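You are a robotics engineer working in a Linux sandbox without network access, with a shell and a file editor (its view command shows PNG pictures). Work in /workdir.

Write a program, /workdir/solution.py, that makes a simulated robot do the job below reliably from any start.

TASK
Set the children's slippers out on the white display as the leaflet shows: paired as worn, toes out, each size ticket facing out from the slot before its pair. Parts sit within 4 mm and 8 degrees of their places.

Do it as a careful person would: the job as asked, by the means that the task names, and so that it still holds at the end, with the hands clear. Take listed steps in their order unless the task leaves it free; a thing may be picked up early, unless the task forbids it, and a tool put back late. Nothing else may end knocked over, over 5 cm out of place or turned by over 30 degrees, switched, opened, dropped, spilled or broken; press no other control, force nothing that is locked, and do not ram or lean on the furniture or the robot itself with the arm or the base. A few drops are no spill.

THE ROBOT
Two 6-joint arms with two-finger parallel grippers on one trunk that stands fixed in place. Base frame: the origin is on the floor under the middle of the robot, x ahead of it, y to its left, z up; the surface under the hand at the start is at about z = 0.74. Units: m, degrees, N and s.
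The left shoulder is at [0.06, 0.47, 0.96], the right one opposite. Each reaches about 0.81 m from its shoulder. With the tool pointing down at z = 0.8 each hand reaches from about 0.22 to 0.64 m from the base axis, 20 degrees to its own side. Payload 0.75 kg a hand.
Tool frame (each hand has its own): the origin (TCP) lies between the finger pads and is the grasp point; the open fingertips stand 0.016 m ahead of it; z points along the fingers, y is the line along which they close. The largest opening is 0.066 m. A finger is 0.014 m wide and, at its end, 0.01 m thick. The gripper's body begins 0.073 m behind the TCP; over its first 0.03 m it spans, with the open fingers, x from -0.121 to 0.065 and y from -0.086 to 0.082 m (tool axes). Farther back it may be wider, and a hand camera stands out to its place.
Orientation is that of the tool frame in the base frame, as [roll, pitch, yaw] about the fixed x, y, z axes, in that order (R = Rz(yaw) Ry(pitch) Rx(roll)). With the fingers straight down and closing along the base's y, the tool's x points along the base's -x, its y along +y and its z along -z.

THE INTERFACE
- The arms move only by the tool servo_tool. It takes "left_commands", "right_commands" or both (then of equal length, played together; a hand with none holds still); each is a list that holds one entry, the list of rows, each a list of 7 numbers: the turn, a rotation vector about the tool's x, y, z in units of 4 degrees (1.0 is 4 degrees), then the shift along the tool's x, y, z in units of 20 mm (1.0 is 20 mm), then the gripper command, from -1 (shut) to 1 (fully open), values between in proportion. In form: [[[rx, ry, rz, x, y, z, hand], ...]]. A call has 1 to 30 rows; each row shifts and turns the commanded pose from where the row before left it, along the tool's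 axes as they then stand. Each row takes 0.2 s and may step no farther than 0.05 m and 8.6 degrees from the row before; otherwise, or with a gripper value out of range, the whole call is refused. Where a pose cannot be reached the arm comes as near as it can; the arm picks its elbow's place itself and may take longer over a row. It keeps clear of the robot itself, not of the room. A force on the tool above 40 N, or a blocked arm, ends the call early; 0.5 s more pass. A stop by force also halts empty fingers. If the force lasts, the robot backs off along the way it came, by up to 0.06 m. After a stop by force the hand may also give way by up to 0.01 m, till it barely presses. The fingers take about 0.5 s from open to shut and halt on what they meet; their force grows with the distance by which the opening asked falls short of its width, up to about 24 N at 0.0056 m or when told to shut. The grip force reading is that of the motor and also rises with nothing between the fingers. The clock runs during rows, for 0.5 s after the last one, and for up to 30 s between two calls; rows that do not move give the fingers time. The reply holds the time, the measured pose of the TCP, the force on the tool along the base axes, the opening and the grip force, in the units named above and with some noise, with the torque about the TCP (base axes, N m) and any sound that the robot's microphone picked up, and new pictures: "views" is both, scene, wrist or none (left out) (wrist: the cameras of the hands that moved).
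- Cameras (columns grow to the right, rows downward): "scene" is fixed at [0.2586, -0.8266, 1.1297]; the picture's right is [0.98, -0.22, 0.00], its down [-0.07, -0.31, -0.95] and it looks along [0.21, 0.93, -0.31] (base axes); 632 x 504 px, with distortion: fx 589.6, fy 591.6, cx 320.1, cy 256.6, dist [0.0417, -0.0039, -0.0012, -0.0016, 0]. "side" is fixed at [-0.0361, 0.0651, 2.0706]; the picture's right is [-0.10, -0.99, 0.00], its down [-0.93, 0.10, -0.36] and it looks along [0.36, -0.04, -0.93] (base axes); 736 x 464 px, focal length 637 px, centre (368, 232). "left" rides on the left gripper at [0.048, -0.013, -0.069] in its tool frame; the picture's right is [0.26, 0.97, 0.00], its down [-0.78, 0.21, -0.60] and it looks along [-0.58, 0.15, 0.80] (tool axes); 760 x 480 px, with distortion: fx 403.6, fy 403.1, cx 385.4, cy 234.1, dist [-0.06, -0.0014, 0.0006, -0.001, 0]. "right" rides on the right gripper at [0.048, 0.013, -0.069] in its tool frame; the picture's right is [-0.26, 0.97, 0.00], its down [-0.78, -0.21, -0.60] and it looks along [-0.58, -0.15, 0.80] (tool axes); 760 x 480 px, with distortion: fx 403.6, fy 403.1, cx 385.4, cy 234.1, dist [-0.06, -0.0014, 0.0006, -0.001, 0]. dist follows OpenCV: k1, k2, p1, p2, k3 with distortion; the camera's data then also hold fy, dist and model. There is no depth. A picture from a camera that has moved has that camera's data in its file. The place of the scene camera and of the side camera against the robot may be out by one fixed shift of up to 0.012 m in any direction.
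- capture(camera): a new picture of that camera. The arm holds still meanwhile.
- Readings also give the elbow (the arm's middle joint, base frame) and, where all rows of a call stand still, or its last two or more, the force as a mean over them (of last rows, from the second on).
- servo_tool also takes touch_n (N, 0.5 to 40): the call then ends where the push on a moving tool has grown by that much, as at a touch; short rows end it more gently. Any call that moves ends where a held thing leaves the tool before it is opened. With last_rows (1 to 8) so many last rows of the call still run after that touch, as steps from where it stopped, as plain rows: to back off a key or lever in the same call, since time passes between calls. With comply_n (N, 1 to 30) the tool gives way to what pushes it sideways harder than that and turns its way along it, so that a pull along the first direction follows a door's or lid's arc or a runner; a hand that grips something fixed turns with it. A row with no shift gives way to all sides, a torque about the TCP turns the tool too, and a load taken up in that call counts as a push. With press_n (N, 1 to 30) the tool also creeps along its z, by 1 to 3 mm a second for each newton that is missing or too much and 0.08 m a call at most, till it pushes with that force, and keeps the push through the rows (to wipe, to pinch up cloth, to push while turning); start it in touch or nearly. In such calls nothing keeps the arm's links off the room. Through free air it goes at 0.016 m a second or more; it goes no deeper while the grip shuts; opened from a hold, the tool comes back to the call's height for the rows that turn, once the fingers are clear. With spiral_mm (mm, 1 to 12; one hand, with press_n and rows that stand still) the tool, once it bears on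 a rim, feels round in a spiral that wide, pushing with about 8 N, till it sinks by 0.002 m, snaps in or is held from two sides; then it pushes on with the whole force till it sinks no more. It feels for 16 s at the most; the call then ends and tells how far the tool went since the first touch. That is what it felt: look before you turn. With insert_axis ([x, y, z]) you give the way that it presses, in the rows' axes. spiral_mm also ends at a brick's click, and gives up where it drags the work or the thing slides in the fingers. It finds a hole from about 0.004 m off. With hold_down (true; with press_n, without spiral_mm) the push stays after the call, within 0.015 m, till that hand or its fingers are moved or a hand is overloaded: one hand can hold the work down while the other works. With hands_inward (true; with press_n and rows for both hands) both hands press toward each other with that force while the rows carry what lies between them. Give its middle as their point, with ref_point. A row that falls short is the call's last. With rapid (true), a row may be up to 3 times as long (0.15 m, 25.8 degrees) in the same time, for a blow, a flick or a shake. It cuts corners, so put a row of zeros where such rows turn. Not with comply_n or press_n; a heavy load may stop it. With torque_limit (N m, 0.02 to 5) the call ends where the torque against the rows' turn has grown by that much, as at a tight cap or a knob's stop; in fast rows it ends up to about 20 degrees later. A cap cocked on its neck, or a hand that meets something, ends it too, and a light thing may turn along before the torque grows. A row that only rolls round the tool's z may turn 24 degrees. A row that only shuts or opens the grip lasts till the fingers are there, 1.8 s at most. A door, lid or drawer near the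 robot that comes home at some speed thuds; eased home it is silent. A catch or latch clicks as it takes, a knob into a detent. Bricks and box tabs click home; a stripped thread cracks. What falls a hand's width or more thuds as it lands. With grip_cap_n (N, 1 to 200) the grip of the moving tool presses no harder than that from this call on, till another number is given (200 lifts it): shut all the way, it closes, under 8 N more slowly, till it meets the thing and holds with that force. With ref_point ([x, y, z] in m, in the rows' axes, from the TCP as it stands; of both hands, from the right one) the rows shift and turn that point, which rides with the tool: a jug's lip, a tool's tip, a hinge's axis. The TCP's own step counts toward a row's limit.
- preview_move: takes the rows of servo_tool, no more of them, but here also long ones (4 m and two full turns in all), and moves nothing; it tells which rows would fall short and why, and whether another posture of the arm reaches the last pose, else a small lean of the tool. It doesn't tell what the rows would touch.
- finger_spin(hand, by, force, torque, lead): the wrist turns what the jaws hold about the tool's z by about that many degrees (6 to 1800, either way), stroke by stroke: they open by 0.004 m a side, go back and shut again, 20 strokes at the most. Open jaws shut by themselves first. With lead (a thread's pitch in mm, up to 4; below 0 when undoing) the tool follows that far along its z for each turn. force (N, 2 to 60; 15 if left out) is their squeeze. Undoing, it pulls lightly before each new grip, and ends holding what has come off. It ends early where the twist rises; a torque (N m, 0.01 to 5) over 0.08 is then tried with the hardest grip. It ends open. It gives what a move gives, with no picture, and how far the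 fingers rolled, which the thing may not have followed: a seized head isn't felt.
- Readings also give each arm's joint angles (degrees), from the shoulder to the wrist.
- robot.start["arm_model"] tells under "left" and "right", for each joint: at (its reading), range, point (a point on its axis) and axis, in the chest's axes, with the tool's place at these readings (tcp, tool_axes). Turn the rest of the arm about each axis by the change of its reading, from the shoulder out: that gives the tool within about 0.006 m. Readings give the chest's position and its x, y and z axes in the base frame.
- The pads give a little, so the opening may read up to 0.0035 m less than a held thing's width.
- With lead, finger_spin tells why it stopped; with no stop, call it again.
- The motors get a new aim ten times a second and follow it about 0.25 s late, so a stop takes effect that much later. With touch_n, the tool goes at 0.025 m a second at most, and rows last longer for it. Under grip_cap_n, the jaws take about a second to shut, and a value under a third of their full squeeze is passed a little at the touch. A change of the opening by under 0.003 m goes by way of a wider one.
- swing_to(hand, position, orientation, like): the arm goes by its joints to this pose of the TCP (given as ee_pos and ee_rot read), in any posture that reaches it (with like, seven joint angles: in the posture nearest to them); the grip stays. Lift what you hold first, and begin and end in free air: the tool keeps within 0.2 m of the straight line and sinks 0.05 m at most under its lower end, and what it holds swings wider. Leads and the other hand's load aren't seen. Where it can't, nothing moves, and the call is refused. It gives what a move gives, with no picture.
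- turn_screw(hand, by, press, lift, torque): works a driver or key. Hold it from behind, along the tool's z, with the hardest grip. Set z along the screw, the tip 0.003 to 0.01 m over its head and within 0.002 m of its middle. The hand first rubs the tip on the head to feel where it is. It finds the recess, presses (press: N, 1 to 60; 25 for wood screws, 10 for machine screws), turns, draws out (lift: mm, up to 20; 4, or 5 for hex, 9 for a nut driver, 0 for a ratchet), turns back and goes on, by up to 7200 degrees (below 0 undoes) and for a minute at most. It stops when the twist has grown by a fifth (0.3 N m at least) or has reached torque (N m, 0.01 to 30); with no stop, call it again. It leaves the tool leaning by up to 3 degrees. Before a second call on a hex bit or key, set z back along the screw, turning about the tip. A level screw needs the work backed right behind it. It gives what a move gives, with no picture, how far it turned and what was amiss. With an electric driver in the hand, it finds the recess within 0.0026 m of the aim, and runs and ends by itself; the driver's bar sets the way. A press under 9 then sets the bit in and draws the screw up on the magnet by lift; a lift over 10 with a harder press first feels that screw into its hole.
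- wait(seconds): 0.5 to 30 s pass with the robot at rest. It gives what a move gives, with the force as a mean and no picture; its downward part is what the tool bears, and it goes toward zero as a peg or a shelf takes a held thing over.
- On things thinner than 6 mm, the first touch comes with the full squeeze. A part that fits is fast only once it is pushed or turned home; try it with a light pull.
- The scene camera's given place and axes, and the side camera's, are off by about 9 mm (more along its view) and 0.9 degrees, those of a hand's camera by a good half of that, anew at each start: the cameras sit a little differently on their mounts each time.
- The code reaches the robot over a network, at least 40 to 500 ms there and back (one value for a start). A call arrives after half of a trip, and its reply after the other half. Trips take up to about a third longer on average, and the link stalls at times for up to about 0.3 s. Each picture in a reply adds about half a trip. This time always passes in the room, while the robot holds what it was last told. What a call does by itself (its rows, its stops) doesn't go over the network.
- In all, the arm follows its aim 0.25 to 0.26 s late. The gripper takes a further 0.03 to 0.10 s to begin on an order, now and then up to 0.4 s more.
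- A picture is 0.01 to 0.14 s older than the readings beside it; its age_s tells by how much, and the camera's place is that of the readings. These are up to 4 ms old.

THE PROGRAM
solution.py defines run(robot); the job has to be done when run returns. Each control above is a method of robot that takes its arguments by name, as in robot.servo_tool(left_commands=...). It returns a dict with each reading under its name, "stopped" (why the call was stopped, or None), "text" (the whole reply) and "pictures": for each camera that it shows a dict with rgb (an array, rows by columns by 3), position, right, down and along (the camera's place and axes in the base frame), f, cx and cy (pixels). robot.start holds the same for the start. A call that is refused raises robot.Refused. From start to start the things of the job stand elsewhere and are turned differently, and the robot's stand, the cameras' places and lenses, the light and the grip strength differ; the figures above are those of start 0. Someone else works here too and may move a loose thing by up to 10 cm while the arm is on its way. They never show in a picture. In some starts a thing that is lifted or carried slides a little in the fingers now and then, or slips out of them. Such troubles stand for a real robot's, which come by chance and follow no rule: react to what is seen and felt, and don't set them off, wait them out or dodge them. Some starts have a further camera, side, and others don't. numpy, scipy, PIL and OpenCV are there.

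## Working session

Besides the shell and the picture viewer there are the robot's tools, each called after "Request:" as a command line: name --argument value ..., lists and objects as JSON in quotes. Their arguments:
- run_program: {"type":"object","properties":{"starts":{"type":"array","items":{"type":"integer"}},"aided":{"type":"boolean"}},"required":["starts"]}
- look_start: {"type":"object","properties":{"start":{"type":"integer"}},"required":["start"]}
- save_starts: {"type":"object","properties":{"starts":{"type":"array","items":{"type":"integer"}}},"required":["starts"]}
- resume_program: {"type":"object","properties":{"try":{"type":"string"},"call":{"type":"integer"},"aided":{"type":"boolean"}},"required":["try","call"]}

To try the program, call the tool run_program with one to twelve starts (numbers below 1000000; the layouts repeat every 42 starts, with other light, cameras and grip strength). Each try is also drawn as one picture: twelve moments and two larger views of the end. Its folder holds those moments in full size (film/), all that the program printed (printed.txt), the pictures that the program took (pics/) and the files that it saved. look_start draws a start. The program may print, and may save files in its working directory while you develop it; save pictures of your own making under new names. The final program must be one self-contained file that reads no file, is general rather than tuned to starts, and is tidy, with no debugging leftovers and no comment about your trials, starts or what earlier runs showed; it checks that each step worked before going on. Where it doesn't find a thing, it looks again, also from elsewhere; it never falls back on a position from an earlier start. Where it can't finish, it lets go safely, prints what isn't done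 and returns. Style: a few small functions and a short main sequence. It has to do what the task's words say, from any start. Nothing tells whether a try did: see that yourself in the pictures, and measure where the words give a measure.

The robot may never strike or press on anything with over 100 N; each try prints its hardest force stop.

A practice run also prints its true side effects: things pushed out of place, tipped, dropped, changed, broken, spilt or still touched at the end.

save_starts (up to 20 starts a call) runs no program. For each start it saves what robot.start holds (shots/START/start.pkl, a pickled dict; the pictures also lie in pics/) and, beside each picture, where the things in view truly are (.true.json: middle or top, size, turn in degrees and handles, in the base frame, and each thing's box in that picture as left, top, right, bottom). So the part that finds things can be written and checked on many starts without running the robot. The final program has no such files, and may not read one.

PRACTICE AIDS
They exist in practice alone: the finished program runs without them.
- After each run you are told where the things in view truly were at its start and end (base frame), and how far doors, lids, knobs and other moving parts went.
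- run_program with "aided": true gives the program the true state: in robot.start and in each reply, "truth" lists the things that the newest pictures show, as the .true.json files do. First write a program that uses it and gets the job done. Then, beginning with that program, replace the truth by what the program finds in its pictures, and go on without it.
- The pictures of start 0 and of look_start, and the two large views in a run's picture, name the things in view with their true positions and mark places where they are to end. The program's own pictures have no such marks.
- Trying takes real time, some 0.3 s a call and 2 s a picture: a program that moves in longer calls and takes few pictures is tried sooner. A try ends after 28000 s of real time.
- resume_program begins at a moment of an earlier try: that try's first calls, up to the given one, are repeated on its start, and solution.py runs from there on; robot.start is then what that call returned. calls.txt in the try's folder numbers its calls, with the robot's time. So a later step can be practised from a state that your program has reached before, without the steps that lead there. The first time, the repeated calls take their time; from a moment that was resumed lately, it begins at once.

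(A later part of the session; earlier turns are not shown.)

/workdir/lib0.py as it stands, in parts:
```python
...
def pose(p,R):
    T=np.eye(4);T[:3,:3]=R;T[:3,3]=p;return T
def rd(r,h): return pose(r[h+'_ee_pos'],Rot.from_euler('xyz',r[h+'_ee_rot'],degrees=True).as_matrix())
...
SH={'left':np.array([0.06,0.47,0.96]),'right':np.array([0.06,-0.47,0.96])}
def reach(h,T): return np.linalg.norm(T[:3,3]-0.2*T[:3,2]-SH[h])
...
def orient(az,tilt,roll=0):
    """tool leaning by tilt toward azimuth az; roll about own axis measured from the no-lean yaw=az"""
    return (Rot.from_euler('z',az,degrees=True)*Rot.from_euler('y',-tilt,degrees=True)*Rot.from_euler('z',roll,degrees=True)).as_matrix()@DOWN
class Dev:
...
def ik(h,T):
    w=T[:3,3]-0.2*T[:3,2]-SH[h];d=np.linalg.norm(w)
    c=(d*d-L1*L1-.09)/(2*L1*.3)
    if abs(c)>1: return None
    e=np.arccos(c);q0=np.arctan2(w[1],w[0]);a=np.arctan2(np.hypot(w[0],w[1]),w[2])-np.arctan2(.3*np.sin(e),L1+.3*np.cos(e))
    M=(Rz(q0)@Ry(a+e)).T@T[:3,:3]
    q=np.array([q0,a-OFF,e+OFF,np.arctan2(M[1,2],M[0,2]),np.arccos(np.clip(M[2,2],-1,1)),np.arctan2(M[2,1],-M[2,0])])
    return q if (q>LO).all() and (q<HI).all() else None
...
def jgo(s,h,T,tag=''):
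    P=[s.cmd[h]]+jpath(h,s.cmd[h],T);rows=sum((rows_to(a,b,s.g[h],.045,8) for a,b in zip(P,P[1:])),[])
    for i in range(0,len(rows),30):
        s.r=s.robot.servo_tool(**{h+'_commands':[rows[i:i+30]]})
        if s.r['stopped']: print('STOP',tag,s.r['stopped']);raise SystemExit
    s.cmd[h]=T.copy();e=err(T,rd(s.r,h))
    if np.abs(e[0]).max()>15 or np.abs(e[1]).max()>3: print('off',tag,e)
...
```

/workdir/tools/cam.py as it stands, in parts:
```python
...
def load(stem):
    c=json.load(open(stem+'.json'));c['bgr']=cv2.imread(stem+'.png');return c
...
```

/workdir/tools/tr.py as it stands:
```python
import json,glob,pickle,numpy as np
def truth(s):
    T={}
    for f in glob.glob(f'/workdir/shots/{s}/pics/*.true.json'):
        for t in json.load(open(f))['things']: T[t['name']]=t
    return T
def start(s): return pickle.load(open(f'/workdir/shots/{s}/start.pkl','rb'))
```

View /workdir/v/a.png

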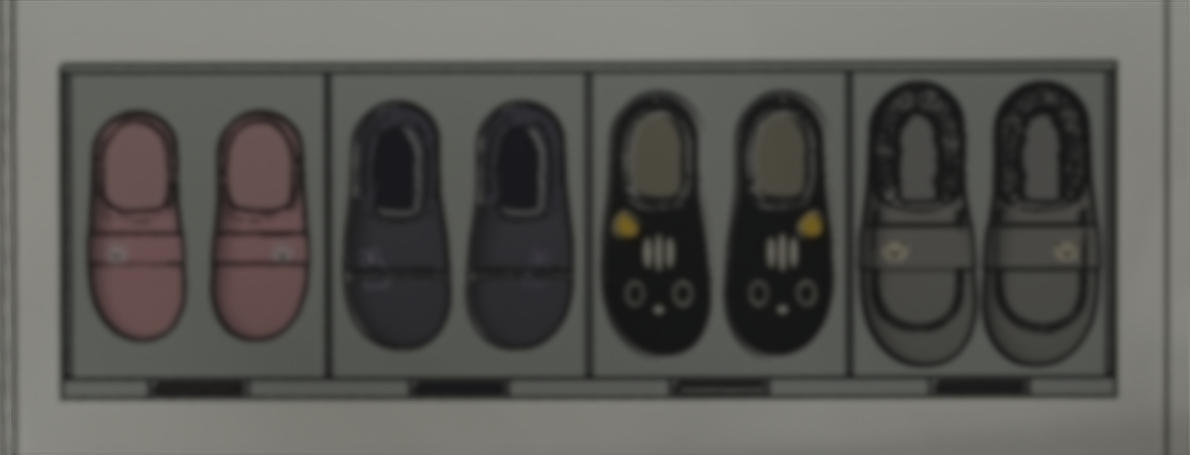

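```bash
cd /workdir && tail -n +78 solution.py; cat > /tmp/a.py <<'E'
import sys;sys.path.insert(0,'/workdir/tools');sys.path.insert(0,'/workdir')
from tr import *
from lib0 import *
D=np.load('/workdir/disp.npy');print(D.shape)
def need(h,p,az):
    for th in range(0,70,1):
        T=pose(p,orient(az,th));q=ik(h,T)
        if q is not None and reach(h,T)<.597 and q[1]<np.radians(68): return th
    return 99
for s in range(42):
    t=truth(s);o=[]
    for c in('purple','grey','pink','black'):
        k=t[c+' size ticket'];o.append(need('right',np.r_[k['centre'][:2],.781],k['yaw']+90))
    x,y=D[s][-3:-1] if D.shape[1]>2 else D[s]
    sl=[]
    for v in (.237,.079,-.079,-.237):
        p=np.array([x-.1,y+v,.779]);h='left' if p[1]>0 else 'right';sl.append(h[0]+str(need(h,p,0)))
    print(s,np.round([x,y],3),'holder',t['ticket holder']['centre'][:2],k['yaw']+90,o,sl,'tray',t['long carton tray']['centre'][:2])
E
python /tmp/a.py
```

```text
def jgo(s,h,T,tag=''):
    P=[s.cmd[h]]+jpath(h,s.cmd[h],T);rows=sum((rows_to(a,b,s.g[h],.045,8) for a,b in zip(P,P[1:])),[])
    for i in range(0,len(rows),30):
        s.r=s.robot.servo_tool(**{h+'_commands':[rows[i:i+30]]})
        if s.r['stopped']: print('STOP',tag,s.r['stopped']);raise SystemExit
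    s.cmd[h]=T.copy();e=err(T,rd(s.r,h))
    if np.abs(e[0]).max()>15 or np.abs(e[1]).max()>3: print('off',tag,e)
Dev.jgo=jgo
def sample_views(h,n,seed,ylim,xlim=(0.33,0.66),dist=(0.17,0.36),maxang=62,zmin=0.85):
    rng=np.random.default_rng(seed);out=[]
    while len(out)<n:
        at=np.array([rng.uniform(*xlim),rng.uniform(*ylim),0.77]);az=rng.uniform(0,2*np.pi);th=np.radians(maxang)*np.sqrt(rng.uniform())
        v=np.array([np.sin(th)*np.cos(az),np.sin(th)*np.sin(az),np.cos(th)])
        b=rng.uniform(0,2*np.pi);C=campose(at+v*rng.uniform(*dist),at,np.array([np.cos(b),np.sin(b),0]))
        C[:3,:3]=C[:3,:3]@Rot.from_euler('x',-10,degrees=True).as_matrix()
        T=C@np.linalg.inv(CAM[h]);q=ik(h,T)
        if q is None or reach(h,T)>0.595 or low(T)<zmin or q[4]<0.35 or q[4]>2.1 or abs(q[3])>1.3 or abs(q[5])>2.8 or q[2]>2.4: continue
        if (BODY@T[:3,:3].T+T[:3,3])[:,0].max()>0.74: continue
        out.append((T,q))
    return out
def tour(d,h,views,tag,zmin=0.84):
    while views:
        q0=ik(h,d.cmd[h]);views.sort(key=lambda v:np.abs(v[1]-q0).sum())
        k=next((k for k,v in enumerate(views) if min(low(P) for P in jpath(h,d.cmd[h],v[0]))>zmin),None)
        if k is None: print('dropped',len(views));break
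        T,q=views.pop(k);d.jgo(h,T,tag);d.shot(h,tag)
PARK={'left':pose([0.30,0.52,1.05],DOWN),'right':pose([0.30,-0.52,1.05],DOWN)}
def run(robot):
    d=Dev(robot);Q0={'right':ik('right',pose([0.6,-0.12,0.93],orient(10,30))),'left':ik('left',pose([0.38,0.3,0.9],orient(0,0)))}
    for h in SH: d.jgo(h,fk(h,Q0[h]))
    out=[]
    seq=list(np.arange(0,2.5,.25))+list(np.arange(2.5,-2.5,-.25))+list(np.arange(-2.5,1.01,.25))+[1]*8+[-1]*8+[1,1,0,0,0]
    for a in seq:
        k={}
        for h in SH:
            T=fk(h,Q0[h]+np.radians(a)*np.array([1,1,-1,1,1,1]));k[h+'_commands']=[rows_to(d.cmd[h],T,1,.05,8.5)];d.cmd[h]=T
        r=robot.servo_tool(**k);out.append((a,r))
    pickle.dump((Q0,out),open('fr.pkl','wb'))
(42, 3)
0 [0.592 0.072] holder [0.579, -0.338] 0.0 [0, 0, 0, 0] ['l0', 'l0', 'r17', 'r0'] tray [0.387, 0.0]Traceback (most recent call last):
  File "/tmp/a.py", line 18, in <module>
    print(s,np.round([x,y],3),'holder',t['ticket holder']['centre'][:2],k['yaw']+90,o,sl,'tray',t['long carton tray']['centre'][:2])
                                       ~^^^^^^^^^^^^^^^^^
KeyError: 'ticket holder'
```

```bash
cd /workdir && sed -i "s/t\['ticket holder'\]\['centre'\]\[:2\]/k['centre'][:2]/; s/t\['long carton tray'\]\['centre'\]\[:2\]/t.get('long carton tray',{'centre':[0,0]})['centre'][:2]/; s/x-.1,y+v/x-.09,y+v/" /tmp/a.py && python /tmp/a.py; python - <<'E'
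import sys;sys.path.insert(0,'/workdir')
from lib0 import *
Q0,out=pickle.load(open('/workdir/runs/010_start0/fr.pkl','rb'))
np.set_printoptions(precision=2,suppress=True,linewidth=170)
for a,r in out[:60:1]:
    h='right';q=ik(h,rd(r,h));print('%5.2f'%a,np.degrees(q-Q0[h])*[1,1,-1,1,1,1]-a, round(r['time_s'],1))
E
```

```text
(42, 3)
0 [0.592 0.072] holder [0.633, -0.337] 0.0 [0, 0, 0, 0] ['l0', 'l0', 'r20', 'r0'] tray [0.387, 0.0]
1 [0.618 0.02 ] holder [0.757, -0.418] -11.0 [0, 10, 21, 34] ['l0', 'l1', 'r11', 'r0'] tray [0.379, -0.037]
2 [0.584 0.084] holder [0.717, -0.285] 28.0 [0, 5, 16, 27] ['l0', 'l0', 'l18', 'r0'] tray [0.376, 0.002]
3 [0.594 0.078] holder [0.732, -0.367] -9.0 [0, 5, 15, 27] ['l0', 'l0', 'r23', 'r0'] tray [0.387, -0.001]
4 [0.604 0.094] holder [0.741, -0.328] -8.0 [0, 10, 21, 34] ['l0', 'l0', 'l20', 'r0'] tray [0, 0]
5 [0.606 0.04 ] holder [0.686, -0.412] -9.0 [0, 0, 0, 10] ['l0', 'l0', 'r13', 'r0'] tray [0.377, -0.026]
6 [ 0.592 -0.016] holder [0.683, -0.463] -2.0 [0, 0, 0, 8] ['l0', 'l2', 'r0', 'r0'] tray [0.386, -0.075]
7 [0.638 0.124] holder [0.68, -0.299] -11.0 [0, 0, 5, 16] ['l0', 'l0', 'l21', 'r3'] tray [0.428, 0.06]
8 [0.598 0.024] holder [0.732, -0.38] 4.0 [0, 3, 14, 25] ['l0', 'l0', 'r6', 'r0'] tray [0.375, -0.036]
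9 [0.598 0.084] holder [0.696, -0.315] -2.0 [0, 0, 8, 18] ['l0', 'l0', 'l23', 'r0'] tray [0.375, -0.004]
10 [0.608 0.128] holder [0.619, -0.287] 0.0 [0, 0, 0, 0] ['l0', 'l0', 'l11', 'r0'] tray [0.369, 0.043]
11 [0.604 0.072] holder [0.662, -0.339] -13.0 [0, 0, 0, 7] ['l0', 'l0', 'r24', 'r0'] tray [0.366, 0.023]
12 [0.602 0.064] holder [0.699, -0.366] -28.0 [0, 0, 9, 19] ['l0', 'l0', 'r20', 'r0'] tray [0.392, 0.001]
13 [0.614 0.074] holder [0.693, -0.347] 1.0 [0, 0, 4, 15] ['l0', 'l0', 'r28', 'r0'] tray [0.393, -0.004]
14 [0.596 0.086] holder [0.643, -0.368] -5.0 [0, 0, 0, 0] ['l0', 'l0', 'l21', 'r0'] tray [0.389, 0.0]
15 [ 0.606 -0.04 ] holder [0.754, -0.432] -13.0 [0, 9, 20, 33] ['l0', 'l13', 'r0', 'r0'] tray [0.368, -0.096]
16 [0.598 0.068] holder [0.764, -0.288] 35.0 [10, 21, 34, 99] ['l0', 'l0', 'r20', 'r0'] tray [0, 0]
17 [0.604 0.084] holder [0.68, -0.359] -1.0 [0, 0, 0, 10] ['l0', 'l0', 'l25', 'r0'] tray [0.371, 0.004]
18 [0.58  0.068] holder [0.719, -0.299] 13.0 [0, 4, 14, 26] ['l0', 'l0', 'r15', 'r0'] tray [0.384, 0.001]
19 [0.616 0.032] holder [0.745, -0.347] 22.0 [0, 9, 20, 32] ['l0', 'l0', 'r13', 'r0'] tray [0.373, -0.052]
20 [0.612 0.122] holder [0.649, -0.268] 24.0 [0, 0, 0, 8] ['l0', 'l0', 'l14', 'r0'] tray [0.382, 0.043]
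21 [0.646 0.126] holder [0.713, -0.315] 2.0 [0, 2, 12, 23] ['l0', 'l0', 'l23', 'r6'] tray [0.439, 0.064]
22 [0.592 0.07 ] holder [0.679, -0.334] 17.0 [0, 0, 1, 11] ['l0', 'l0', 'r19', 'r0'] tray [0.37, 0.016]
23 [ 0.582 -0.018] holder [0.755, -0.432] -8.0 [0, 9, 20, 32] ['l0', 'l0', 'r0', 'r0'] tray [0.38, -0.082]
24 [0.596 0.066] holder [0.712, -0.312] 16.0 [0, 1, 11, 22] ['l0', 'l0', 'r19', 'r0'] tray [0, 0]
25 [0.6   0.134] holder [0.67, -0.321] -4.0 [0, 0, 0, 10] ['l0', 'l0', 'l7', 'r0'] tray [0.377, 0.054]
26 [0.592 0.068] holder [0.662, -0.314] -5.0 [0, 0, 0, 8] ['l0', 'l0', 'r18', 'r0'] tray [0.386, 0.001]
27 [0.65 0.07] holder [0.725, -0.351] -5.0 [0, 4, 14, 25] ['l0', 'l0', 'r45', 'r0'] tray [0, 0]
28 [0.59  0.092] holder [0.742, -0.326] 11.0 [0, 9, 19, 32] ['l0', 'l0', 'l17', 'r0'] tray [0.37, 0.004]
29 [0.608 0.038] holder [0.688, -0.401] 3.0 [0, 0, 0, 11] ['l0', 'l0', 'r13', 'r0'] tray [0.381, -0.035]
30 [0.616 0.082] holder [0.728, -0.342] -6.0 [0, 5, 15, 27] ['l0', 'l0', 'l30', 'r0'] tray [0.375, 0.004]
31 [0.612 0.022] holder [0.707, -0.418] -14.0 [0, 0, 6, 17] ['l0', 'l0', 'r9', 'r0'] tray [0.393, -0.05]
32 [0.614 0.01 ] holder [0.72, -0.386] 2.0 [0, 0, 10, 21] ['l0', 'l2', 'r7', 'r0'] tray [0.37, -0.054]
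33 [0.604 0.084] holder [0.671, -0.315] 22.0 [0, 0, 0, 10] ['l0', 'l0', 'l25', 'r0'] tray [0.382, 0.015]
34 [0.608 0.074] holder [0.767, -0.301] 30.0 [9, 20, 32, 51] ['l0', 'l0', 'r26', 'r0'] tray [0, 0]
35 [0.602 0.078] holder [0.67, -0.331] -3.0 [0, 0, 0, 9] ['l0', 'l0', 'r26', 'r0'] tray [0.376, 0.019]
36 [0.658 0.088] holder [0.768, -0.346] -5.0 [6, 17, 28, 44] ['l0', 'l0', 'l99', 'r2'] tray [0, 0]
37 [0.588 0.064] holder [0.758, -0.363] 4.0 [1, 11, 22, 36] ['l0', 'l0', 'r15', 'r0'] tray [0.383, 0.011]
38 [0.6  0.09] holder [0.699, -0.326] 16.0 [0, 0, 7, 17] ['l0', 'l0', 'l21', 'r0'] tray [0.389, 0.017]
39 [0.59  0.088] holder [0.692, -0.308] 13.0 [0, 0, 6, 17] ['l0', 'l0', 'l18', 'r0'] tray [0.371, 0.0]
40 [0.586 0.198] holder [0.712, -0.265] -22.0 [4, 14, 26, 41] ['l0', 'l0', 'l0', 'r7'] tray [0.387, 0.093]
41 [0.598 0.128] holder [0.654, -0.317] -4.0 [0, 0, 0, 6] ['l0', 'l0', 'l8', 'r0'] tray [0.37, 0.07]
 0.00 [-0.02 -0.84 -1.13  0.54  0.12  0.28] 7.1
 0.25 [-0.05 -0.83 -1.14  0.08 -0.05  0.17] 8.2
 0.50 [-0.18 -0.32 -0.25  0.12  0.3  -0.21] 9.2
 0.75 [-0.13 -0.56 -0.5   0.05 -0.19  0.07] 10.3
 1.00 [-0.24 -0.45 -0.43  0.43  0.12 -0.19] 11.3
 1.25 [-0.24 -0.47 -0.55  0.26 -0.05 -0.23] 12.4
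 1.50 [-0.26 -0.27 -0.2   0.17  0.12 -0.29] 13.4
 1.75 [-0.1  -0.34 -0.37 -0.01 -0.07  0.08] 14.7
 2.00 [-0.22 -0.44 -0.49  0.05 -0.28 -0.11] 15.7
 2.25 [-0.    0.04  0.39  0.07  0.43 -0.05] 17.0
 2.50 [-0.07  0.    0.39 -0.01  0.47 -0.12] 18.2
 2.25 [ 0.16  0.35  0.91  0.42  0.91 -0.  ] 19.3
 2.00 [0.17 0.58 0.54 0.33 0.39 0.3 ] 20.4
 1.75 [0.   0.91 0.95 0.53 0.76 0.1 ] 21.4
 1.50 [-0.13  1.09  1.07  0.78  0.86 -0.17] 22.5
 1.25 [ 0.07  1.34  1.04  0.52  0.76 -0.37] 23.5
 1.00 [ 0.09  1.6   1.21  0.54  0.82 -0.38] 24.6
 0.75 [-0.08  1.76  0.99  0.77  0.69 -0.5 ] 25.7
 0.50 [-0.02  1.64  0.57  0.85  0.48 -0.27] 26.9
 0.25 [ 0.08  1.66  0.32  0.63  0.35 -0.21] 27.9
 0.00 [-0.05  1.4  -0.17  0.55 -0.17 -0.25] 29.0
-0.25 [-0.1   1.45  0.15  0.81  0.12 -0.24] 30.1
-0.50 [ 0.14  1.24 -0.15  0.6   0.04  0.09] 31.1
-0.75 [-0.02  1.45  0.1   0.48  0.39 -0.17] 32.4
-1.00 [-0.01  1.55  0.29  0.57  0.35 -0.15] 33.4
-1.25 [ 0.02  1.34 -0.2   0.68 -0.11 -0.2 ] 34.5
-1.50 [-0.02  1.4  -0.27  0.73 -0.13 -0.06] 35.5
-1.75 [0.12 1.65 0.18 0.6  0.5  0.  ] 36.8
-2.00 [0.02 1.82 0.45 0.72 0.67 0.01] 37.9
-2.25 [-0.12  1.46  0.34  0.9   0.38 -0.42] 38.9
-2.50 [ 0.14  1.45  0.18  0.46  0.32 -0.06] 40.1
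-2.25 [-0.17  1.12 -0.23  0.33 -0.08 -0.23] 41.1
-2.00 [-0.23  0.84 -0.52  0.03 -0.4  -0.12] 42.2
-1.75 [-0.35  0.49 -0.75  0.34 -0.32 -0.36] 43.2
-1.50 [-0.49  0.23 -0.42  0.65 -0.3  -0.53] 44.3
-1.25 [-0.19  0.01 -0.63  0.16 -0.41  0.07] 45.4
-1.00 [-0.39 -0.19 -0.1   0.66  0.09 -0.29] 46.4
-0.75 [-0.13 -0.41 -0.33  0.38 -0.27 -0.09] 47.5
-0.50 [-0.11 -0.29 -0.13  0.12  0.27 -0.04] 48.5
-0.25 [-0.08 -0.16  0.06 -0.02  0.39  0.15] 49.6
 0.00 [-0.25 -0.26 -0.06  0.3   0.05  0.02] 50.7
 0.25 [-0.12 -0.21  0.1   0.07  0.25  0.06] 51.8
 0.50 [-0.   -0.14  0.    0.13  0.26  0.01] 53.1
 0.75 [-0.04 -0.05  0.28  0.05  0.58 -0.  ] 54.2
 1.00 [-0.06 -0.33 -0.02  0.12 -0.    0.14] 55.3
 1.00 [-0.05 -0.33 -0.07  0.1  -0.05  0.18] 56.3
 1.00 [-0.04 -0.33 -0.2   0.08 -0.17  0.22] 57.4
 1.00 [-0.05 -0.28 -0.1   0.15 -0.05  0.17] 58.4
 1.00 [-0.05 -0.27 -0.14  0.15 -0.1   0.18] 59.5
 1.00 [-0.02 -0.32 -0.24  0.13 -0.13  0.22] 60.5
 1.00 [-0.02 -0.3  -0.23  0.12 -0.15  0.24] 61.6
 1.00 [-0.01 -0.32 -0.3   0.11 -0.2   0.26] 62.7
 1.00 [-0.03 -0.32 -0.37  0.11 -0.27  0.25] 63.7
-1.00 [-0.25  1.44  0.47  0.81  0.76 -0.12] 64.8
-1.00 [-0.28  1.28  0.25  0.76  0.6  -0.1 ] 65.8
-1.00 [-0.29  1.22  0.18  0.76  0.6  -0.12] 66.9
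-1.00 [-0.29  1.19  0.16  0.76  0.62 -0.11] 68.0
-1.00 [-0.27  1.17  0.19  0.76  0.66 -0.11] 69.0
-1.00 [-0.26  1.18  0.25  0.77  0.71 -0.12] 70.0
-1.00 [-0.26  1.15  0.23  0.77  0.72 -0.11] 71.1
```

```bash
cd /workdir && cat lib0.py > solution.py && cat >> solution.py <<'E'
def run(robot):
    d=Dev(robot);P0={'right':pose([0.56,-0.08,0.88],orient(10,35)),'left':pose([0.5,0.25,0.88],orient(0,35))}
    for h in SH: d.jgo(h,P0[h])
    out=[]
    def mv(dp,n=1,still=0,tag=''):
        k={}
        for h in SH:
            s=d.cmd[h][:3,:3].T@np.array(dp)/1000/.02/n
            k[h+'_commands']=[[[0,0,0,*map(float,s),1]]*n+[[0,0,0,0,0,0,1]]*still];d.cmd[h][:3,3]+=np.array(dp)/1000
        r=robot.servo_tool(**k);out.append((tag,dp,{h:d.cmd[h].copy() for h in SH},r))
    for i in range(4): mv([0,0,0],tag='zero')
    for a in (0.02,0.1,0.3,1):
        for i in range(10): mv([0,a,0],tag='y%g'%a)
    for a in (-0.3,-1):
        for i in range(10): mv([0,0,a],tag='z%g'%a)
    for i in range(10): mv([.5,0,0],tag='x')
    for i in range(10): mv([0,0,-1],n=8,tag='zslow')
    for i in range(10): mv([0,0,-1],still=8,tag='zstill')
    pickle.dump(out,open('fr.pkl','wb'))
E
```

```text
(no output)
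```

Request:
run_program --starts '[0]'

```text
start 0: the program ran to its end; ended at 138 s after 96 calls; force stops 0; side effects: none; picture: runs/011_start0/film.png
truly, at the start (base frame, m): small right-foot pink mule middle [0.387, 0.242, 0.765], turned -95.0 degrees; small left-foot pink mule middle [0.388, -0.049, 0.765], turned 96.0 degrees; pink size ticket middle [0.597, -0.337, 0.767], turned -90.0 degrees; small right-foot purple rabbit slipper middle [0.388, -0.242, 0.768], turned 85.0 degrees; small left-foot purple rabbit slipper middle [0.387, 0.049, 0.768], turned -86.0 degrees; purple size ticket middle [0.525, -0.338, 0.767], turned -90.0 degrees; small right-foot black cat slipper middle [0.388, -0.146, 0.769], turned -93.0 degrees; small left-foot black cat slipper middle [0.387, 0.339, 0.77], turned 94.0 degrees; black size ticket middle [0.633, -0.337, 0.767], turned -90.0 degrees; small right-foot grey bear slipper middle [0.387, 0.146, 0.773], turned 88.0 degrees; small left-foot grey bear slipper middle [0.388, -0.339, 0.773], turned -88.0 degrees; grey size ticket middle [0.561, -0.338, 0.767], turned -90.0 degrees; long carton tray middle [0.387, 0.0, 0.753], turned -90.0 degrees; ticket holder middle [0.579, -0.338, 0.75], turned -90.0 degrees
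truly, at the end (base frame, m): small right-foot pink mule middle [0.387, 0.242, 0.765], turned -95.0 degrees; small left-foot pink mule middle [0.388, -0.049, 0.765], turned 96.0 degrees; pink size ticket middle [0.597, -0.337, 0.767], turned -90.0 degrees; small right-foot purple rabbit slipper middle [0.388, -0.242, 0.768], turned 85.0 degrees; small left-foot purple rabbit slipper middle [0.387, 0.049, 0.768], turned -86.0 degrees; purple size ticket middle [0.525, -0.338, 0.767], turned -90.0 degrees; small right-foot black cat slipper middle [0.388, -0.146, 0.769], turned -93.0 degrees; small left-foot black cat slipper middle [0.387, 0.339, 0.77], turned 94.0 degrees; black size ticket middle [0.633, -0.337, 0.767], turned -90.0 degrees; small right-foot grey bear slipper middle [0.387, 0.146, 0.773], turned 88.0 degrees; small left-foot grey bear slipper middle [0.388, -0.339, 0.773], turned -88.0 degrees; grey size ticket middle [0.561, -0.338, 0.767], turned -90.0 degrees; long carton tray middle [0.387, 0.0, 0.753], turned -90.0 degrees; red-dot baby slipper middle [0.36, 0.475, 0.756], turned -87.0 degrees; slipper leaflet middle [0.834, 0.046, 0.873], turned -93.0 degrees; ticket holder middle [0.579, -0.338, 0.75], turned -90.0 degrees
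truly, parts that move: pink gift box right inner wall turns from 90 (shut) to 0 (open) degrees: 0 at the start, 0 to 0 on the way, 0 at the end; pink gift box right wall top turns from 90 (shut) to 0 (open) degrees: 0 at the start, 0 to 0 on the way, 0 at the end
```

```bash
cd /workdir && python - <<'E'
import sys;sys.path.insert(0,'/workdir')
from lib0 import *
out=pickle.load(open('/workdir/runs/011_start0/fr.pkl','rb'))
last=None
for tag,dp,cmd,r in out:
    print('%-7s'%tag,'%5.1f'%r['time_s'],*['%5.1f %5.1f %5.1f |'%tuple((np.array(r[h+'_ee_pos'])-cmd[h][:3,3])*1e3) for h in SH], r['left_joint angles'])
print(r['text'])
E
```

```text
zero      9.4   1.0  -2.8   3.9 |  -1.8  -1.3   0.6 | [34.2, 18.7, 0.0, 107.4, -39.6, 29.6, 65.2]
zero     10.4   0.9  -2.8   3.7 |  -1.7  -1.2   0.7 | [34.1, 18.7, 0.0, 107.5, -39.6, 29.6, 65.2]
zero     11.5   0.9  -2.9   3.5 |  -1.6  -1.1   0.8 | [34.1, 18.8, 0.0, 107.5, -39.6, 29.6, 65.2]
zero     12.6   0.8  -2.9   3.3 |  -1.4  -1.0   0.8 | [34.1, 18.8, 0.0, 107.5, -39.6, 29.6, 65.2]
y0.02    13.6   0.7  -2.8   3.1 |  -1.3  -1.0   0.8 | [34.1, 18.8, 0.0, 107.5, -39.6, 29.6, 65.2]
y0.02    14.7   0.5  -3.0   2.9 |  -1.1  -1.1   0.8 | [34.1, 18.8, 0.0, 107.5, -39.6, 29.6, 65.2]
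y0.02    15.7   0.4  -3.0   2.8 |  -1.0  -1.1   0.8 | [34.1, 18.8, 0.0, 107.6, -39.6, 29.6, 65.2]
y0.02    16.8   0.3  -3.0   2.6 |  -0.9  -1.1   0.8 | [34.1, 18.8, 0.0, 107.6, -39.6, 29.6, 65.2]
y0.02    17.8   0.3  -2.9   2.5 |  -0.9  -1.0   0.8 | [34.1, 18.8, 0.0, 107.6, -39.6, 29.6, 65.2]
y0.02    18.9   0.3  -2.9   2.4 |  -0.8  -1.0   0.8 | [34.1, 18.8, 0.0, 107.6, -39.6, 29.6, 65.2]
y0.02    19.9   0.3  -2.9   2.3 |  -0.7  -1.0   0.8 | [34.1, 18.8, 0.0, 107.6, -39.6, 29.6, 65.2]
y0.02    21.0   0.3  -3.0   2.2 |  -0.7  -1.0   0.7 | [34.1, 18.8, 0.0, 107.6, -39.6, 29.6, 65.2]
y0.02    22.1   0.2  -2.9   2.1 |  -0.6  -1.0   0.7 | [34.1, 18.9, 0.0, 107.6, -39.6, 29.6, 65.2]
y0.02    23.1   0.2  -2.9   2.0 |  -0.6  -1.0   0.6 | [34.1, 18.9, 0.0, 107.6, -39.6, 29.5, 65.2]
y0.1     24.2   0.2  -3.0   1.9 |  -0.6  -1.1   0.8 | [34.1, 18.9, 0.0, 107.6, -39.7, 29.5, 65.2]
y0.1     25.2   0.1  -2.9   1.8 |  -0.4  -1.0   1.0 | [34.1, 18.9, 0.0, 107.6, -39.7, 29.5, 65.2]
y0.1     26.3   0.1  -3.0   1.8 |  -0.3  -1.0   1.1 | [34.1, 18.9, 0.0, 107.7, -39.6, 29.5, 65.2]
y0.1     27.3   0.1  -3.0   1.7 |  -0.3  -1.1   1.2 | [34.1, 18.9, 0.0, 107.7, -39.6, 29.5, 65.2]
y0.1     28.4   0.0  -3.1   1.6 |  -0.2  -1.1   1.1 | [34.1, 18.9, 0.0, 107.7, -39.6, 29.5, 65.2]
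y0.1     29.4   0.1  -2.4   1.3 |  -0.2  -1.2   1.0 | [34.1, 18.9, 0.0, 107.7, -39.6, 29.5, 65.0]
y0.1     30.5   0.2  -2.1   1.2 |  -0.2  -1.3   0.9 | [34.0, 18.9, 0.0, 107.7, -39.6, 29.5, 65.0]
y0.1     31.6   0.2  -2.1   1.1 |  -0.2  -1.5   0.8 | [34.0, 18.9, 0.0, 107.7, -39.6, 29.5, 65.0]
y0.1     32.6   0.2  -2.2   1.1 |  -0.3  -1.6   0.6 | [34.0, 18.9, 0.0, 107.7, -39.6, 29.5, 65.0]
y0.1     33.7   0.6  -1.2   1.1 |  -0.3  -1.6   0.6 | [33.9, 18.9, 0.0, 107.8, -39.6, 29.5, 64.9]
y0.3     34.7   0.5  -1.5   1.0 |  -0.3  -1.9   0.6 | [33.9, 18.9, 0.0, 107.8, -39.6, 29.5, 64.9]
y0.3     35.8   0.5  -1.8   0.9 |  -0.3  -2.2   0.5 | [33.9, 18.9, 0.0, 107.8, -39.6, 29.5, 64.9]
y0.3     36.8   0.5  -2.1   0.8 |  -0.2  -2.0   0.4 | [33.9, 18.9, 0.0, 107.8, -39.6, 29.4, 64.9]
y0.3     37.9   0.3  -2.3   0.6 |  -0.6  -2.2   0.2 | [33.9, 18.9, 0.0, 107.8, -39.6, 29.4, 64.9]
y0.3     38.9   0.2  -2.6   0.4 |  -0.3  -2.2   0.8 | [33.8, 18.9, 0.0, 107.9, -39.6, 29.4, 64.9]
y0.3     40.0  -0.2  -2.8   0.0 |  -0.2  -2.4   0.8 | [33.8, 18.9, 0.0, 108.0, -39.6, 29.3, 64.9]
y0.3     41.0   0.2  -3.1  -0.1 |  -0.3  -2.5   0.8 | [33.8, 18.9, 0.0, 108.1, -40.3, 29.0, 65.7]
y0.3     42.1   0.6  -2.8  -0.2 |  -0.7  -2.3   0.8 | [33.7, 18.9, 0.0, 108.2, -40.3, 28.9, 65.7]
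y0.3     43.2   0.5  -3.1  -0.3 |  -1.3  -2.1   0.7 | [33.7, 18.9, 0.0, 108.2, -40.3, 28.9, 65.7]
y0.3     44.2   0.1  -2.9  -1.0 |  -0.8  -2.1   1.1 | [33.7, 18.9, 0.0, 108.3, -40.4, 28.8, 65.7]
y1       45.3   0.1  -4.0  -1.0 |  -0.3  -2.8   0.7 | [33.7, 18.9, 0.0, 108.4, -40.4, 28.7, 65.7]
y1       46.3   0.8  -3.3  -1.1 |   0.1  -2.9   1.5 | [33.5, 18.9, 0.0, 108.5, -40.5, 28.6, 65.7]
y1       47.4   0.1  -3.6  -2.3 |   0.4  -2.8   1.9 | [33.4, 18.8, 0.0, 108.7, -40.5, 28.4, 65.7]
y1       48.4  -1.2  -2.4  -4.7 |  -0.5  -2.6   2.4 | [33.3, 18.8, 0.0, 109.1, -40.6, 28.2, 65.8]
y1       49.5  -1.3  -3.3  -4.8 |  -1.7  -2.2   1.4 | [33.3, 18.8, 0.0, 109.2, -40.7, 28.2, 65.8]
y1       50.5  -0.6  -2.2  -4.7 |  -1.5  -1.8   1.5 | [33.0, 18.8, 0.0, 109.2, -40.6, 28.2, 65.4]
y1       51.6  -0.1  -1.4  -5.1 |  -0.9  -2.4   1.9 | [32.8, 18.8, 0.0, 109.3, -40.6, 28.0, 65.3]
y1       52.7  -0.2  -2.1  -5.1 |  -0.5  -2.1   2.2 | [32.7, 18.7, 0.0, 109.4, -40.5, 28.0, 65.1]
y1       53.7  -0.6  -2.7  -5.5 |  -1.5  -1.4   1.3 | [32.7, 18.7, 0.0, 109.5, -40.5, 27.9, 65.1]
y1       54.8  -0.7  -2.0  -6.2 |  -1.0  -2.0   1.5 | [32.5, 18.7, 0.0, 109.7, -40.5, 27.7, 65.1]
z-0.3    55.8  -0.8  -2.0  -5.9 |  -1.1  -1.8   1.9 | [32.5, 18.6, 0.0, 109.8, -40.5, 27.7, 65.1]
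z-0.3    56.9  -0.9  -1.9  -5.5 |  -1.6  -1.1   2.0 | [32.4, 18.6, 0.0, 109.8, -40.5, 27.7, 65.1]
z-0.3    57.9  -1.0  -1.8  -5.2 |  -1.7  -1.1   2.1 | [32.4, 18.6, 0.0, 109.8, -40.5, 27.7, 65.1]
z-0.3    59.0  -1.1  -1.7  -5.1 |  -1.7  -1.0   2.3 | [32.4, 18.6, 0.0, 109.9, -40.6, 27.7, 65.1]
z-0.3    60.1  -1.0  -1.8  -4.8 |  -1.7  -0.9   2.5 | [32.4, 18.5, 0.0, 110.0, -40.8, 27.5, 65.3]
z-0.3    61.1  -1.1  -1.7  -4.5 |  -1.5  -1.1   2.0 | [32.4, 18.5, 0.0, 110.0, -40.9, 27.5, 65.4]
z-0.3    62.2  -1.2  -1.6  -4.1 |  -1.5  -1.0   2.2 | [32.4, 18.5, 0.0, 110.0, -40.9, 27.5, 65.4]
z-0.3    63.2  -1.2  -1.5  -3.9 |  -1.2  -0.3   2.7 | [32.4, 18.5, 0.0, 110.1, -41.1, 27.4, 65.6]
z-0.3    64.3  -1.3  -1.5  -3.6 |  -1.2  -0.3   2.8 | [32.4, 18.5, 0.0, 110.2, -41.1, 27.4, 65.6]
z-0.3    65.3  -1.4  -1.4  -3.3 |  -1.3  -0.3   2.8 | [32.4, 18.4, 0.0, 110.2, -41.1, 27.4, 65.6]
z-1      66.4  -1.2  -1.5  -2.3 |  -1.2  -0.3   3.5 | [32.4, 18.4, 0.0, 110.3, -41.4, 27.2, 65.9]
z-1      67.4  -0.8  -1.9  -1.0 |  -1.2  -0.3   4.3 | [32.4, 18.4, 0.0, 110.3, -41.7, 27.0, 66.4]
z-1      68.5  -1.0  -1.6  -0.3 |  -1.0  -0.1   4.8 | [32.4, 18.4, 0.0, 110.4, -42.0, 26.9, 66.7]
z-1      69.5  -0.7  -1.9   0.8 |  -0.6   0.1   5.6 | [32.4, 18.4, 0.0, 110.5, -42.2, 26.7, 66.8]
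z-1      70.6  -0.6  -2.3   1.9 |  -0.6   0.4   5.9 | [32.4, 18.4, 0.0, 110.5, -42.3, 26.5, 66.9]
z-1      71.6  -0.4  -2.2   2.8 |  -1.0  -0.0   3.3 | [32.4, 18.4, 0.0, 110.5, -42.6, 26.4, 67.3]
z-1      72.7   0.1  -2.2   3.9 |  -0.8   0.3   4.3 | [32.4, 18.4, 0.0, 110.6, -43.1, 26.2, 67.8]
z-1      73.8   0.0  -2.1   4.6 |  -1.0  -0.0   3.8 | [32.4, 18.5, 0.0, 110.7, -43.1, 26.2, 67.8]
z-1      74.8  -0.1  -2.2   4.1 |  -1.1  -0.1   4.4 | [32.4, 18.6, 0.0, 110.7, -43.4, 26.1, 68.1]
z-1      75.9  -0.2  -1.9   4.2 |  -1.0  -0.0   5.3 | [32.4, 18.8, 0.0, 110.7, -43.6, 26.0, 68.4]
x        76.9  -0.8  -1.9   4.0 |  -1.6   0.2   5.1 | [32.4, 18.8, 0.0, 110.7, -43.6, 26.0, 68.4]
x        78.0  -1.0  -1.9   3.3 |  -2.3  -0.3   3.5 | [32.4, 18.8, 0.0, 110.7, -43.6, 26.0, 68.4]
x        79.0  -1.5  -1.9   3.0 |  -2.8  -0.1   2.3 | [32.4, 18.9, 0.0, 110.8, -43.6, 25.9, 68.5]
x        80.1  -2.0  -1.8   2.8 |  -3.2  -0.1   1.8 | [32.4, 18.9, 0.0, 110.8, -43.6, 25.9, 68.4]
x        81.1  -2.7  -1.0   1.5 |  -3.7  -0.1   1.6 | [32.3, 19.0, 0.0, 110.8, -43.6, 25.9, 68.3]
x        82.2  -3.4  -0.5   1.3 |  -3.7  -0.5  -0.1 | [32.2, 19.1, 0.0, 110.8, -43.3, 25.9, 67.8]
x        83.2  -3.6  -0.6   0.4 |  -3.3   0.5   1.0 | [32.2, 19.2, 0.0, 110.7, -43.2, 25.9, 67.8]
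x        84.3  -2.8  -1.6   1.1 |  -3.6   0.6   1.0 | [32.2, 19.3, 0.0, 110.4, -43.0, 25.9, 67.5]
x        85.4  -3.1  -1.7   1.1 |  -3.1   1.7   1.3 | [32.2, 19.3, 0.0, 110.3, -43.0, 25.9, 67.5]
x        86.4  -3.5  -1.7   1.2 |  -3.5   1.7   1.3 | [32.2, 19.3, 0.0, 110.3, -43.0, 25.9, 67.5]
zslow    88.9  -3.2  -1.7   1.1 |  -2.7   1.2   2.2 | [32.2, 19.5, 0.0, 110.2, -43.1, 25.9, 67.7]
zslow    91.3  -2.8  -1.7   2.3 |  -2.5   1.4   2.8 | [32.2, 19.6, 0.0, 110.2, -43.3, 25.9, 67.9]
zslow    93.9  -2.7  -1.6   2.5 |  -3.2   0.8   2.0 | [32.2, 19.7, 0.0, 110.2, -43.5, 25.8, 68.1]
zslow    96.3  -2.7  -1.5   1.3 |  -3.2   0.7   1.9 | [32.2, 20.0, 0.0, 110.2, -43.7, 25.8, 68.4]
zslow    98.8  -1.9  -2.3   2.6 |  -3.0   0.8   2.2 | [32.2, 20.0, 0.0, 110.2, -44.1, 25.5, 68.7]
zslow   101.2  -1.5  -2.4   3.6 |  -2.8   1.1   2.8 | [32.2, 20.0, 0.0, 110.2, -44.5, 25.3, 69.1]
zslow   103.7  -1.4  -2.4   4.3 |  -3.1   0.8   3.3 | [32.2, 20.1, 0.0, 110.3, -44.8, 25.1, 69.5]
zslow   106.2  -1.6  -2.1   4.4 |  -2.9   1.0   3.8 | [32.1, 20.1, 0.0, 110.3, -44.9, 25.0, 69.5]
zslow   108.6  -1.4  -1.7   2.4 |  -3.6   0.3   2.1 | [32.1, 20.5, 0.0, 110.4, -45.6, 24.9, 70.5]
zslow   111.1  -1.4  -2.1   2.8 |  -3.5   0.2   2.6 | [32.1, 20.6, 0.0, 110.4, -45.7, 24.7, 70.7]
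zstill  113.7  -1.6  -2.0   3.3 |  -3.8  -0.2   1.8 | [32.1, 20.6, 0.0, 110.5, -45.8, 24.7, 70.7]
zstill  116.4  -1.9  -1.6   2.3 |  -3.5   0.1   2.0 | [32.1, 20.9, 0.0, 110.5, -45.9, 24.6, 70.8]
zstill  119.0  -1.7  -1.7   2.8 |  -3.3   0.2   2.7 | [32.1, 21.0, 0.0, 110.5, -46.2, 24.5, 71.1]
zstill  121.7  -1.3  -2.1   3.1 |  -3.4   0.3   3.2 | [32.1, 21.1, 0.0, 110.6, -46.8, 24.3, 71.8]
zstill  124.3  -1.6  -1.6   3.1 |  -3.3   0.5   3.4 | [32.1, 21.2, 0.0, 110.7, -46.9, 24.3, 71.9]
zstill  127.0  -1.8  -1.5   3.0 |  -3.3   0.2   2.8 | [32.1, 21.3, 0.0, 110.7, -47.3, 24.2, 72.4]
zstill  129.7  -1.8  -1.4   2.1 |  -3.3   0.5   3.0 | [32.1, 21.5, 0.0, 110.7, -47.4, 24.1, 72.5]
zstill  132.3  -1.8  -1.6   2.0 |  -3.4   0.5   2.6 | [32.1, 21.7, 0.0, 110.8, -47.7, 24.0, 72.8]
zstill  134.9  -1.6  -1.7   2.5 |  -3.1   0.9   2.4 | [32.1, 21.8, 0.0, 110.8, -48.2, 23.9, 73.4]
zstill  137.6  -1.6  -1.7   2.9 |  -3.6   0.1   1.8 | [32.2, 21.8, 0.0, 110.9, -48.6, 23.7, 73.8]
time_s: 137.6
left_ee_pos: [0.5034, 0.2625, 0.8499]
left_ee_rot: [-179.2, 35.3, -179.2]
left_ft_force: [1.5, -0.1, 2.5]
left_mean force: [0.25, -0.41, 2.78]
left_moment: [0.11, 0.11, 0.16]
left_grip_width: 0.066
left_grasp_force: 0.0
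left_joint angles: [32.2, 21.8, 0.0, 110.9, -48.6, 23.7, 73.8]
left_elbow: [0.2007, 0.3802, 1.2147]
right_ee_pos: [0.5614, -0.0657, 0.8488]
right_ee_rot: [179.5, 34.8, -170.3]
right_ft_force: [0.6, 0.3, 1.9]
right_mean force: [1.33, 1.3, 1.67]
right_moment: [-0.01, 0.13, -0.08]
right_grip_width: 0.0658
right_grasp_force: 0.0
right_joint angles: [44.6, 48.5, 0.0, 61.3, -27.6, 43.7, 50.3]
right_elbow: [0.2466, -0.2805, 1.1162]
left joints allow a turn about the tool's z of: [250.0, -100.0]
right joints allow a turn about the tool's z of: [120.0, -220.0]
chest position: [-0.0, 0.0001, 0.9601]
chest axes: [[1.0, 0.0, 0.0], [0.0, 1.0, 0.0], [0.0, 0.0, 1.0]]
```

```bash
cd /workdir && cat > /tmp/a.py <<'E'
import sys;sys.path.insert(0,'/workdir/tools');sys.path.insert(0,'/workdir')
from tr import *
from lib0 import *
D=np.load('/workdir/disp.npy')
print(start(0)['arm_model']['left'])
def ok(h,T):
    q=ik(h,T);return q is not None and reach(h,T)<.600 and q[1]<np.radians(68.5)
def need(h,p,th):
    s=1 if h=='right' else -1
    for l in range(0,45):
        R=Rot.from_euler('x',s*l,degrees=True).as_matrix()@orient(0,th)
        if ok(h,pose(p,R)): return l
    return 99
for s in range(42):
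    x,y=D[s][:2];o=[]
    for v in (.1165,.0415,-.0415,-.1165,-.1995,-.2745):
        p=np.array([x+.007-.012,y+v,.80]);h='left' if p[1]>0 else 'right';o.append('%2d/%2d'%(need(h,p,30),need(h,p,42)))
    print(s,np.round([x,y],3),*o)
E
python /tmp/a.py
```

```text
{'at': [52.16, 17.68, 0.0, 67.43, 0.15, 95.88, 51.89], 'range': [[-175.0, 175.0], [-104.0, 70.0], [0.0, 0.0], [2.0, 178.0], [-175.0, 175.0], [-105.0, 126.0], [-175.0, 175.0]], 'point': [[0.06, 0.47, -0.048], [0.06, 0.47, 0.0], [0.06, 0.47, 0.0], [0.1507, 0.3533, 0.2678], [0.2729, 0.1959, 0.2848], [0.3341, 0.1172, 0.2934], [0.3327, 0.1185, 0.1886]], 'axis': [[0.0, 0.0, -1.0], [0.7897, 0.6135, 0.0], [0.0, 0.0, 0.0], [0.7897, 0.6135, 0.0], [-0.6112, 0.7868, -0.0854], [0.7899, 0.6133, -0.0026], [0.0126, -0.012, 0.9999]], 'slides': [False, False, False, False, False, False, False], 'tcp': [0.3316, 0.1196, 0.0937], 'tool_axes': [[-0.9999, 0.0041, 0.0118], [0.0042, 0.9999, 0.0119], [-0.0118, 0.012, -0.9999]]}
0 [0.592 0.072]  0/ 0  0/ 0  7/ 0  3/ 0  0/ 0  0/ 0
1 [0.618 0.02 ]  0/ 0  6/ 0 21/12  0/ 0  0/ 0  0/ 0
2 [0.584 0.084]  0/ 0  0/ 0  1/ 0  4/ 0  0/ 0  0/ 0
3 [0.594 0.078]  0/ 0  0/ 0  6/ 0  5/ 0  0/ 0  0/ 0
4 [0.604 0.094]  0/ 0  0/ 0  4/ 0 15/ 6  0/ 0  0/ 0
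5 [0.606 0.04 ]  0/ 0  0/ 0 23/15  0/ 0  0/ 0  0/ 0
6 [ 0.592 -0.016]  0/ 0  9/ 0  0/ 0  0/ 0  0/ 0  0/ 0
7 [0.638 0.124]  0/ 0  0/ 0  8/ 0 40/28 10/ 0  0/ 0
8 [0.598 0.024]  0/ 0  0/ 0 14/ 5  0/ 0  0/ 0  0/ 0
9 [0.598 0.084]  0/ 0  0/ 0  5/ 0  9/ 0  0/ 0  0/ 0
10 [0.608 0.128]  0/ 0  0/ 0  0/ 0 20/12  0/ 0  0/ 0
11 [0.604 0.072]  0/ 0  0/ 0 12/ 3  7/ 0  0/ 0  0/ 0
12 [0.602 0.064]  0/ 0  0/ 0 14/ 5  3/ 0  0/ 0  0/ 0
13 [0.614 0.074]  0/ 0  0/ 0 15/ 6 11/ 2  0/ 0  0/ 0
14 [0.596 0.086]  0/ 0  0/ 0  4/ 0  9/ 0  0/ 0  0/ 0
15 [ 0.606 -0.04 ]  0/ 0 23/15  0/ 0  0/ 0  0/ 0  0/ 0
16 [0.598 0.068]  0/ 0  0/ 0 11/ 2  3/ 0  0/ 0  0/ 0
17 [0.604 0.084]  0/ 0  0/ 0  8/ 0 11/ 2  0/ 0  0/ 0
18 [0.58  0.068]  0/ 0  0/ 0  5/ 0  0/ 0  0/ 0  0/ 0
19 [0.616 0.032]  0/ 0  2/ 0 25/16  0/ 0  0/ 0  0/ 0
20 [0.612 0.122]  0/ 0  0/ 0  0/ 0 25/16  0/ 0  0/ 0
21 [0.646 0.126]  0/ 0  0/ 0 11/ 0 99/33 15/ 3  0/ 0
22 [0.592 0.07 ]  0/ 0  0/ 0  8/ 0  2/ 0  0/ 0  0/ 0
23 [ 0.582 -0.018]  0/ 0  6/ 0  0/ 0  0/ 0  0/ 0  0/ 0
24 [0.596 0.066]  0/ 0  0/ 0 11/ 2  2/ 0  0/ 0  0/ 0
25 [0.6   0.134]  0/ 0  0/ 0  0/ 0 15/ 6  0/ 0  0/ 0
26 [0.592 0.068]  0/ 0  0/ 0  9/ 0  1/ 0  0/ 0  0/ 0
27 [0.65 0.07]  0/ 0  3/ 0 37/24 28/16  0/ 0  0/ 0
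28 [0.59  0.092]  0/ 0  0/ 0  0/ 0  9/ 0  0/ 0  0/ 0
29 [0.608 0.038]  0/ 0  0/ 0 23/15  0/ 0  0/ 0  0/ 0
30 [0.616 0.082]  0/ 0  0/ 0 13/ 3 15/ 6  0/ 0  0/ 0
31 [0.612 0.022]  0/ 0  3/ 0 19/10  0/ 0  0/ 0  0/ 0
32 [0.614 0.01 ]  0/ 0  8/ 0 15/ 6  0/ 0  0/ 0  0/ 0
33 [0.604 0.084]  0/ 0  0/ 0  8/ 0 11/ 2  0/ 0  0/ 0
34 [0.608 0.074]  0/ 0  0/ 0 13/ 3  9/ 0  0/ 0  0/ 0
35 [0.602 0.078]  0/ 0  0/ 0  9/ 0  8/ 0  0/ 0  0/ 0
36 [0.658 0.088]  0/ 0  1/ 0 33/20 99/30  7/ 0  0/ 0
37 [0.588 0.064]  0/ 0  0/ 0  9/ 0  0/ 0  0/ 0  0/ 0
38 [0.6  0.09]  0/ 0  0/ 0  4/ 0 12/ 3  0/ 0  0/ 0
39 [0.59  0.088]  0/ 0  0/ 0  1/ 0  7/ 0  0/ 0  0/ 0
40 [0.586 0.198]  0/ 0  0/ 0  0/ 0  0/ 0 15/ 8  0/ 0
41 [0.598 0.128]  0/ 0  0/ 0  0/ 0 16/ 8  0/ 0  0/ 0
```

```bash
cd /workdir
python - <<'E'
import pickle,numpy as np,sys
sys.path.insert(0,'/workdir');sys.path.insert(0,'/workdir/tools')
from lib0 import *
V,X=pickle.load(open('/workdir/cal_007.pkl','rb'))
np.set_printoptions(precision=5,suppress=True)
print(np.load('/workdir/T007.npy').round(5).tolist())
for h in SH:
    v=[v for v in V if v['cam']==h][3];print(h,v['mount'].round(5).tolist());print({k:v[k] for k in v if k in('position','right','down','along','f','age_s')})
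    print(np.linalg.inv(rd(v['r'],h))@v['T0'])
E
```

```text
[[0.99993, -0.01169, -0.00075, -0.0025], [0.01169, 0.99993, 0.00158, -0.00347], [0.00073, -0.00159, 1.0, -0.00082], [0.0, 0.0, 0.0, 1.0]]
left [[0.26079, -0.7755, -0.57496, 0.05814], [0.9654, 0.20939, 0.15545, -0.01457], [-0.00016, -0.59561, 0.80328, -0.07285], [0.0, 0.0, 0.0, 1.0]]
{'position': array([0.3386, 0.3365, 0.979 ]), 'right': array([0.3499, 0.9367, 0.0125]), 'down': array([ 0.4578, -0.1826,  0.8702]), 'along': array([ 0.8173, -0.2987, -0.4927]), 'f': 403.6, 'age_s': 0.042}
[[ 0.25569 -0.77573 -0.57695  0.0474 ]
 [ 0.96676  0.20421  0.15389 -0.01265]
 [-0.00156 -0.59712  0.80215 -0.06866]
 [ 0.       0.       0.       1.     ]]
right [[-0.26137, -0.7751, -0.57524, 0.04581], [0.96523, -0.21152, -0.15356, 0.02057], [-0.00265, -0.59537, 0.80344, -0.06566], [0.0, 0.0, 0.0, 1.0]]
{'position': array([ 0.3829, -0.4136,  1.016 ]), 'right': array([0.1457, 0.8977, 0.4157]), 'down': array([ 0.9175, -0.2798,  0.2826]), 'along': array([ 0.37  ,  0.3402, -0.8645]), 'f': 403.6, 'age_s': 0.053}
[[-0.25638 -0.77507 -0.57752  0.04786]
 [ 0.96658 -0.20571 -0.15301  0.01382]
 [-0.00021 -0.59745  0.80191 -0.07077]
 [ 0.       0.       0.       1.     ]]
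```

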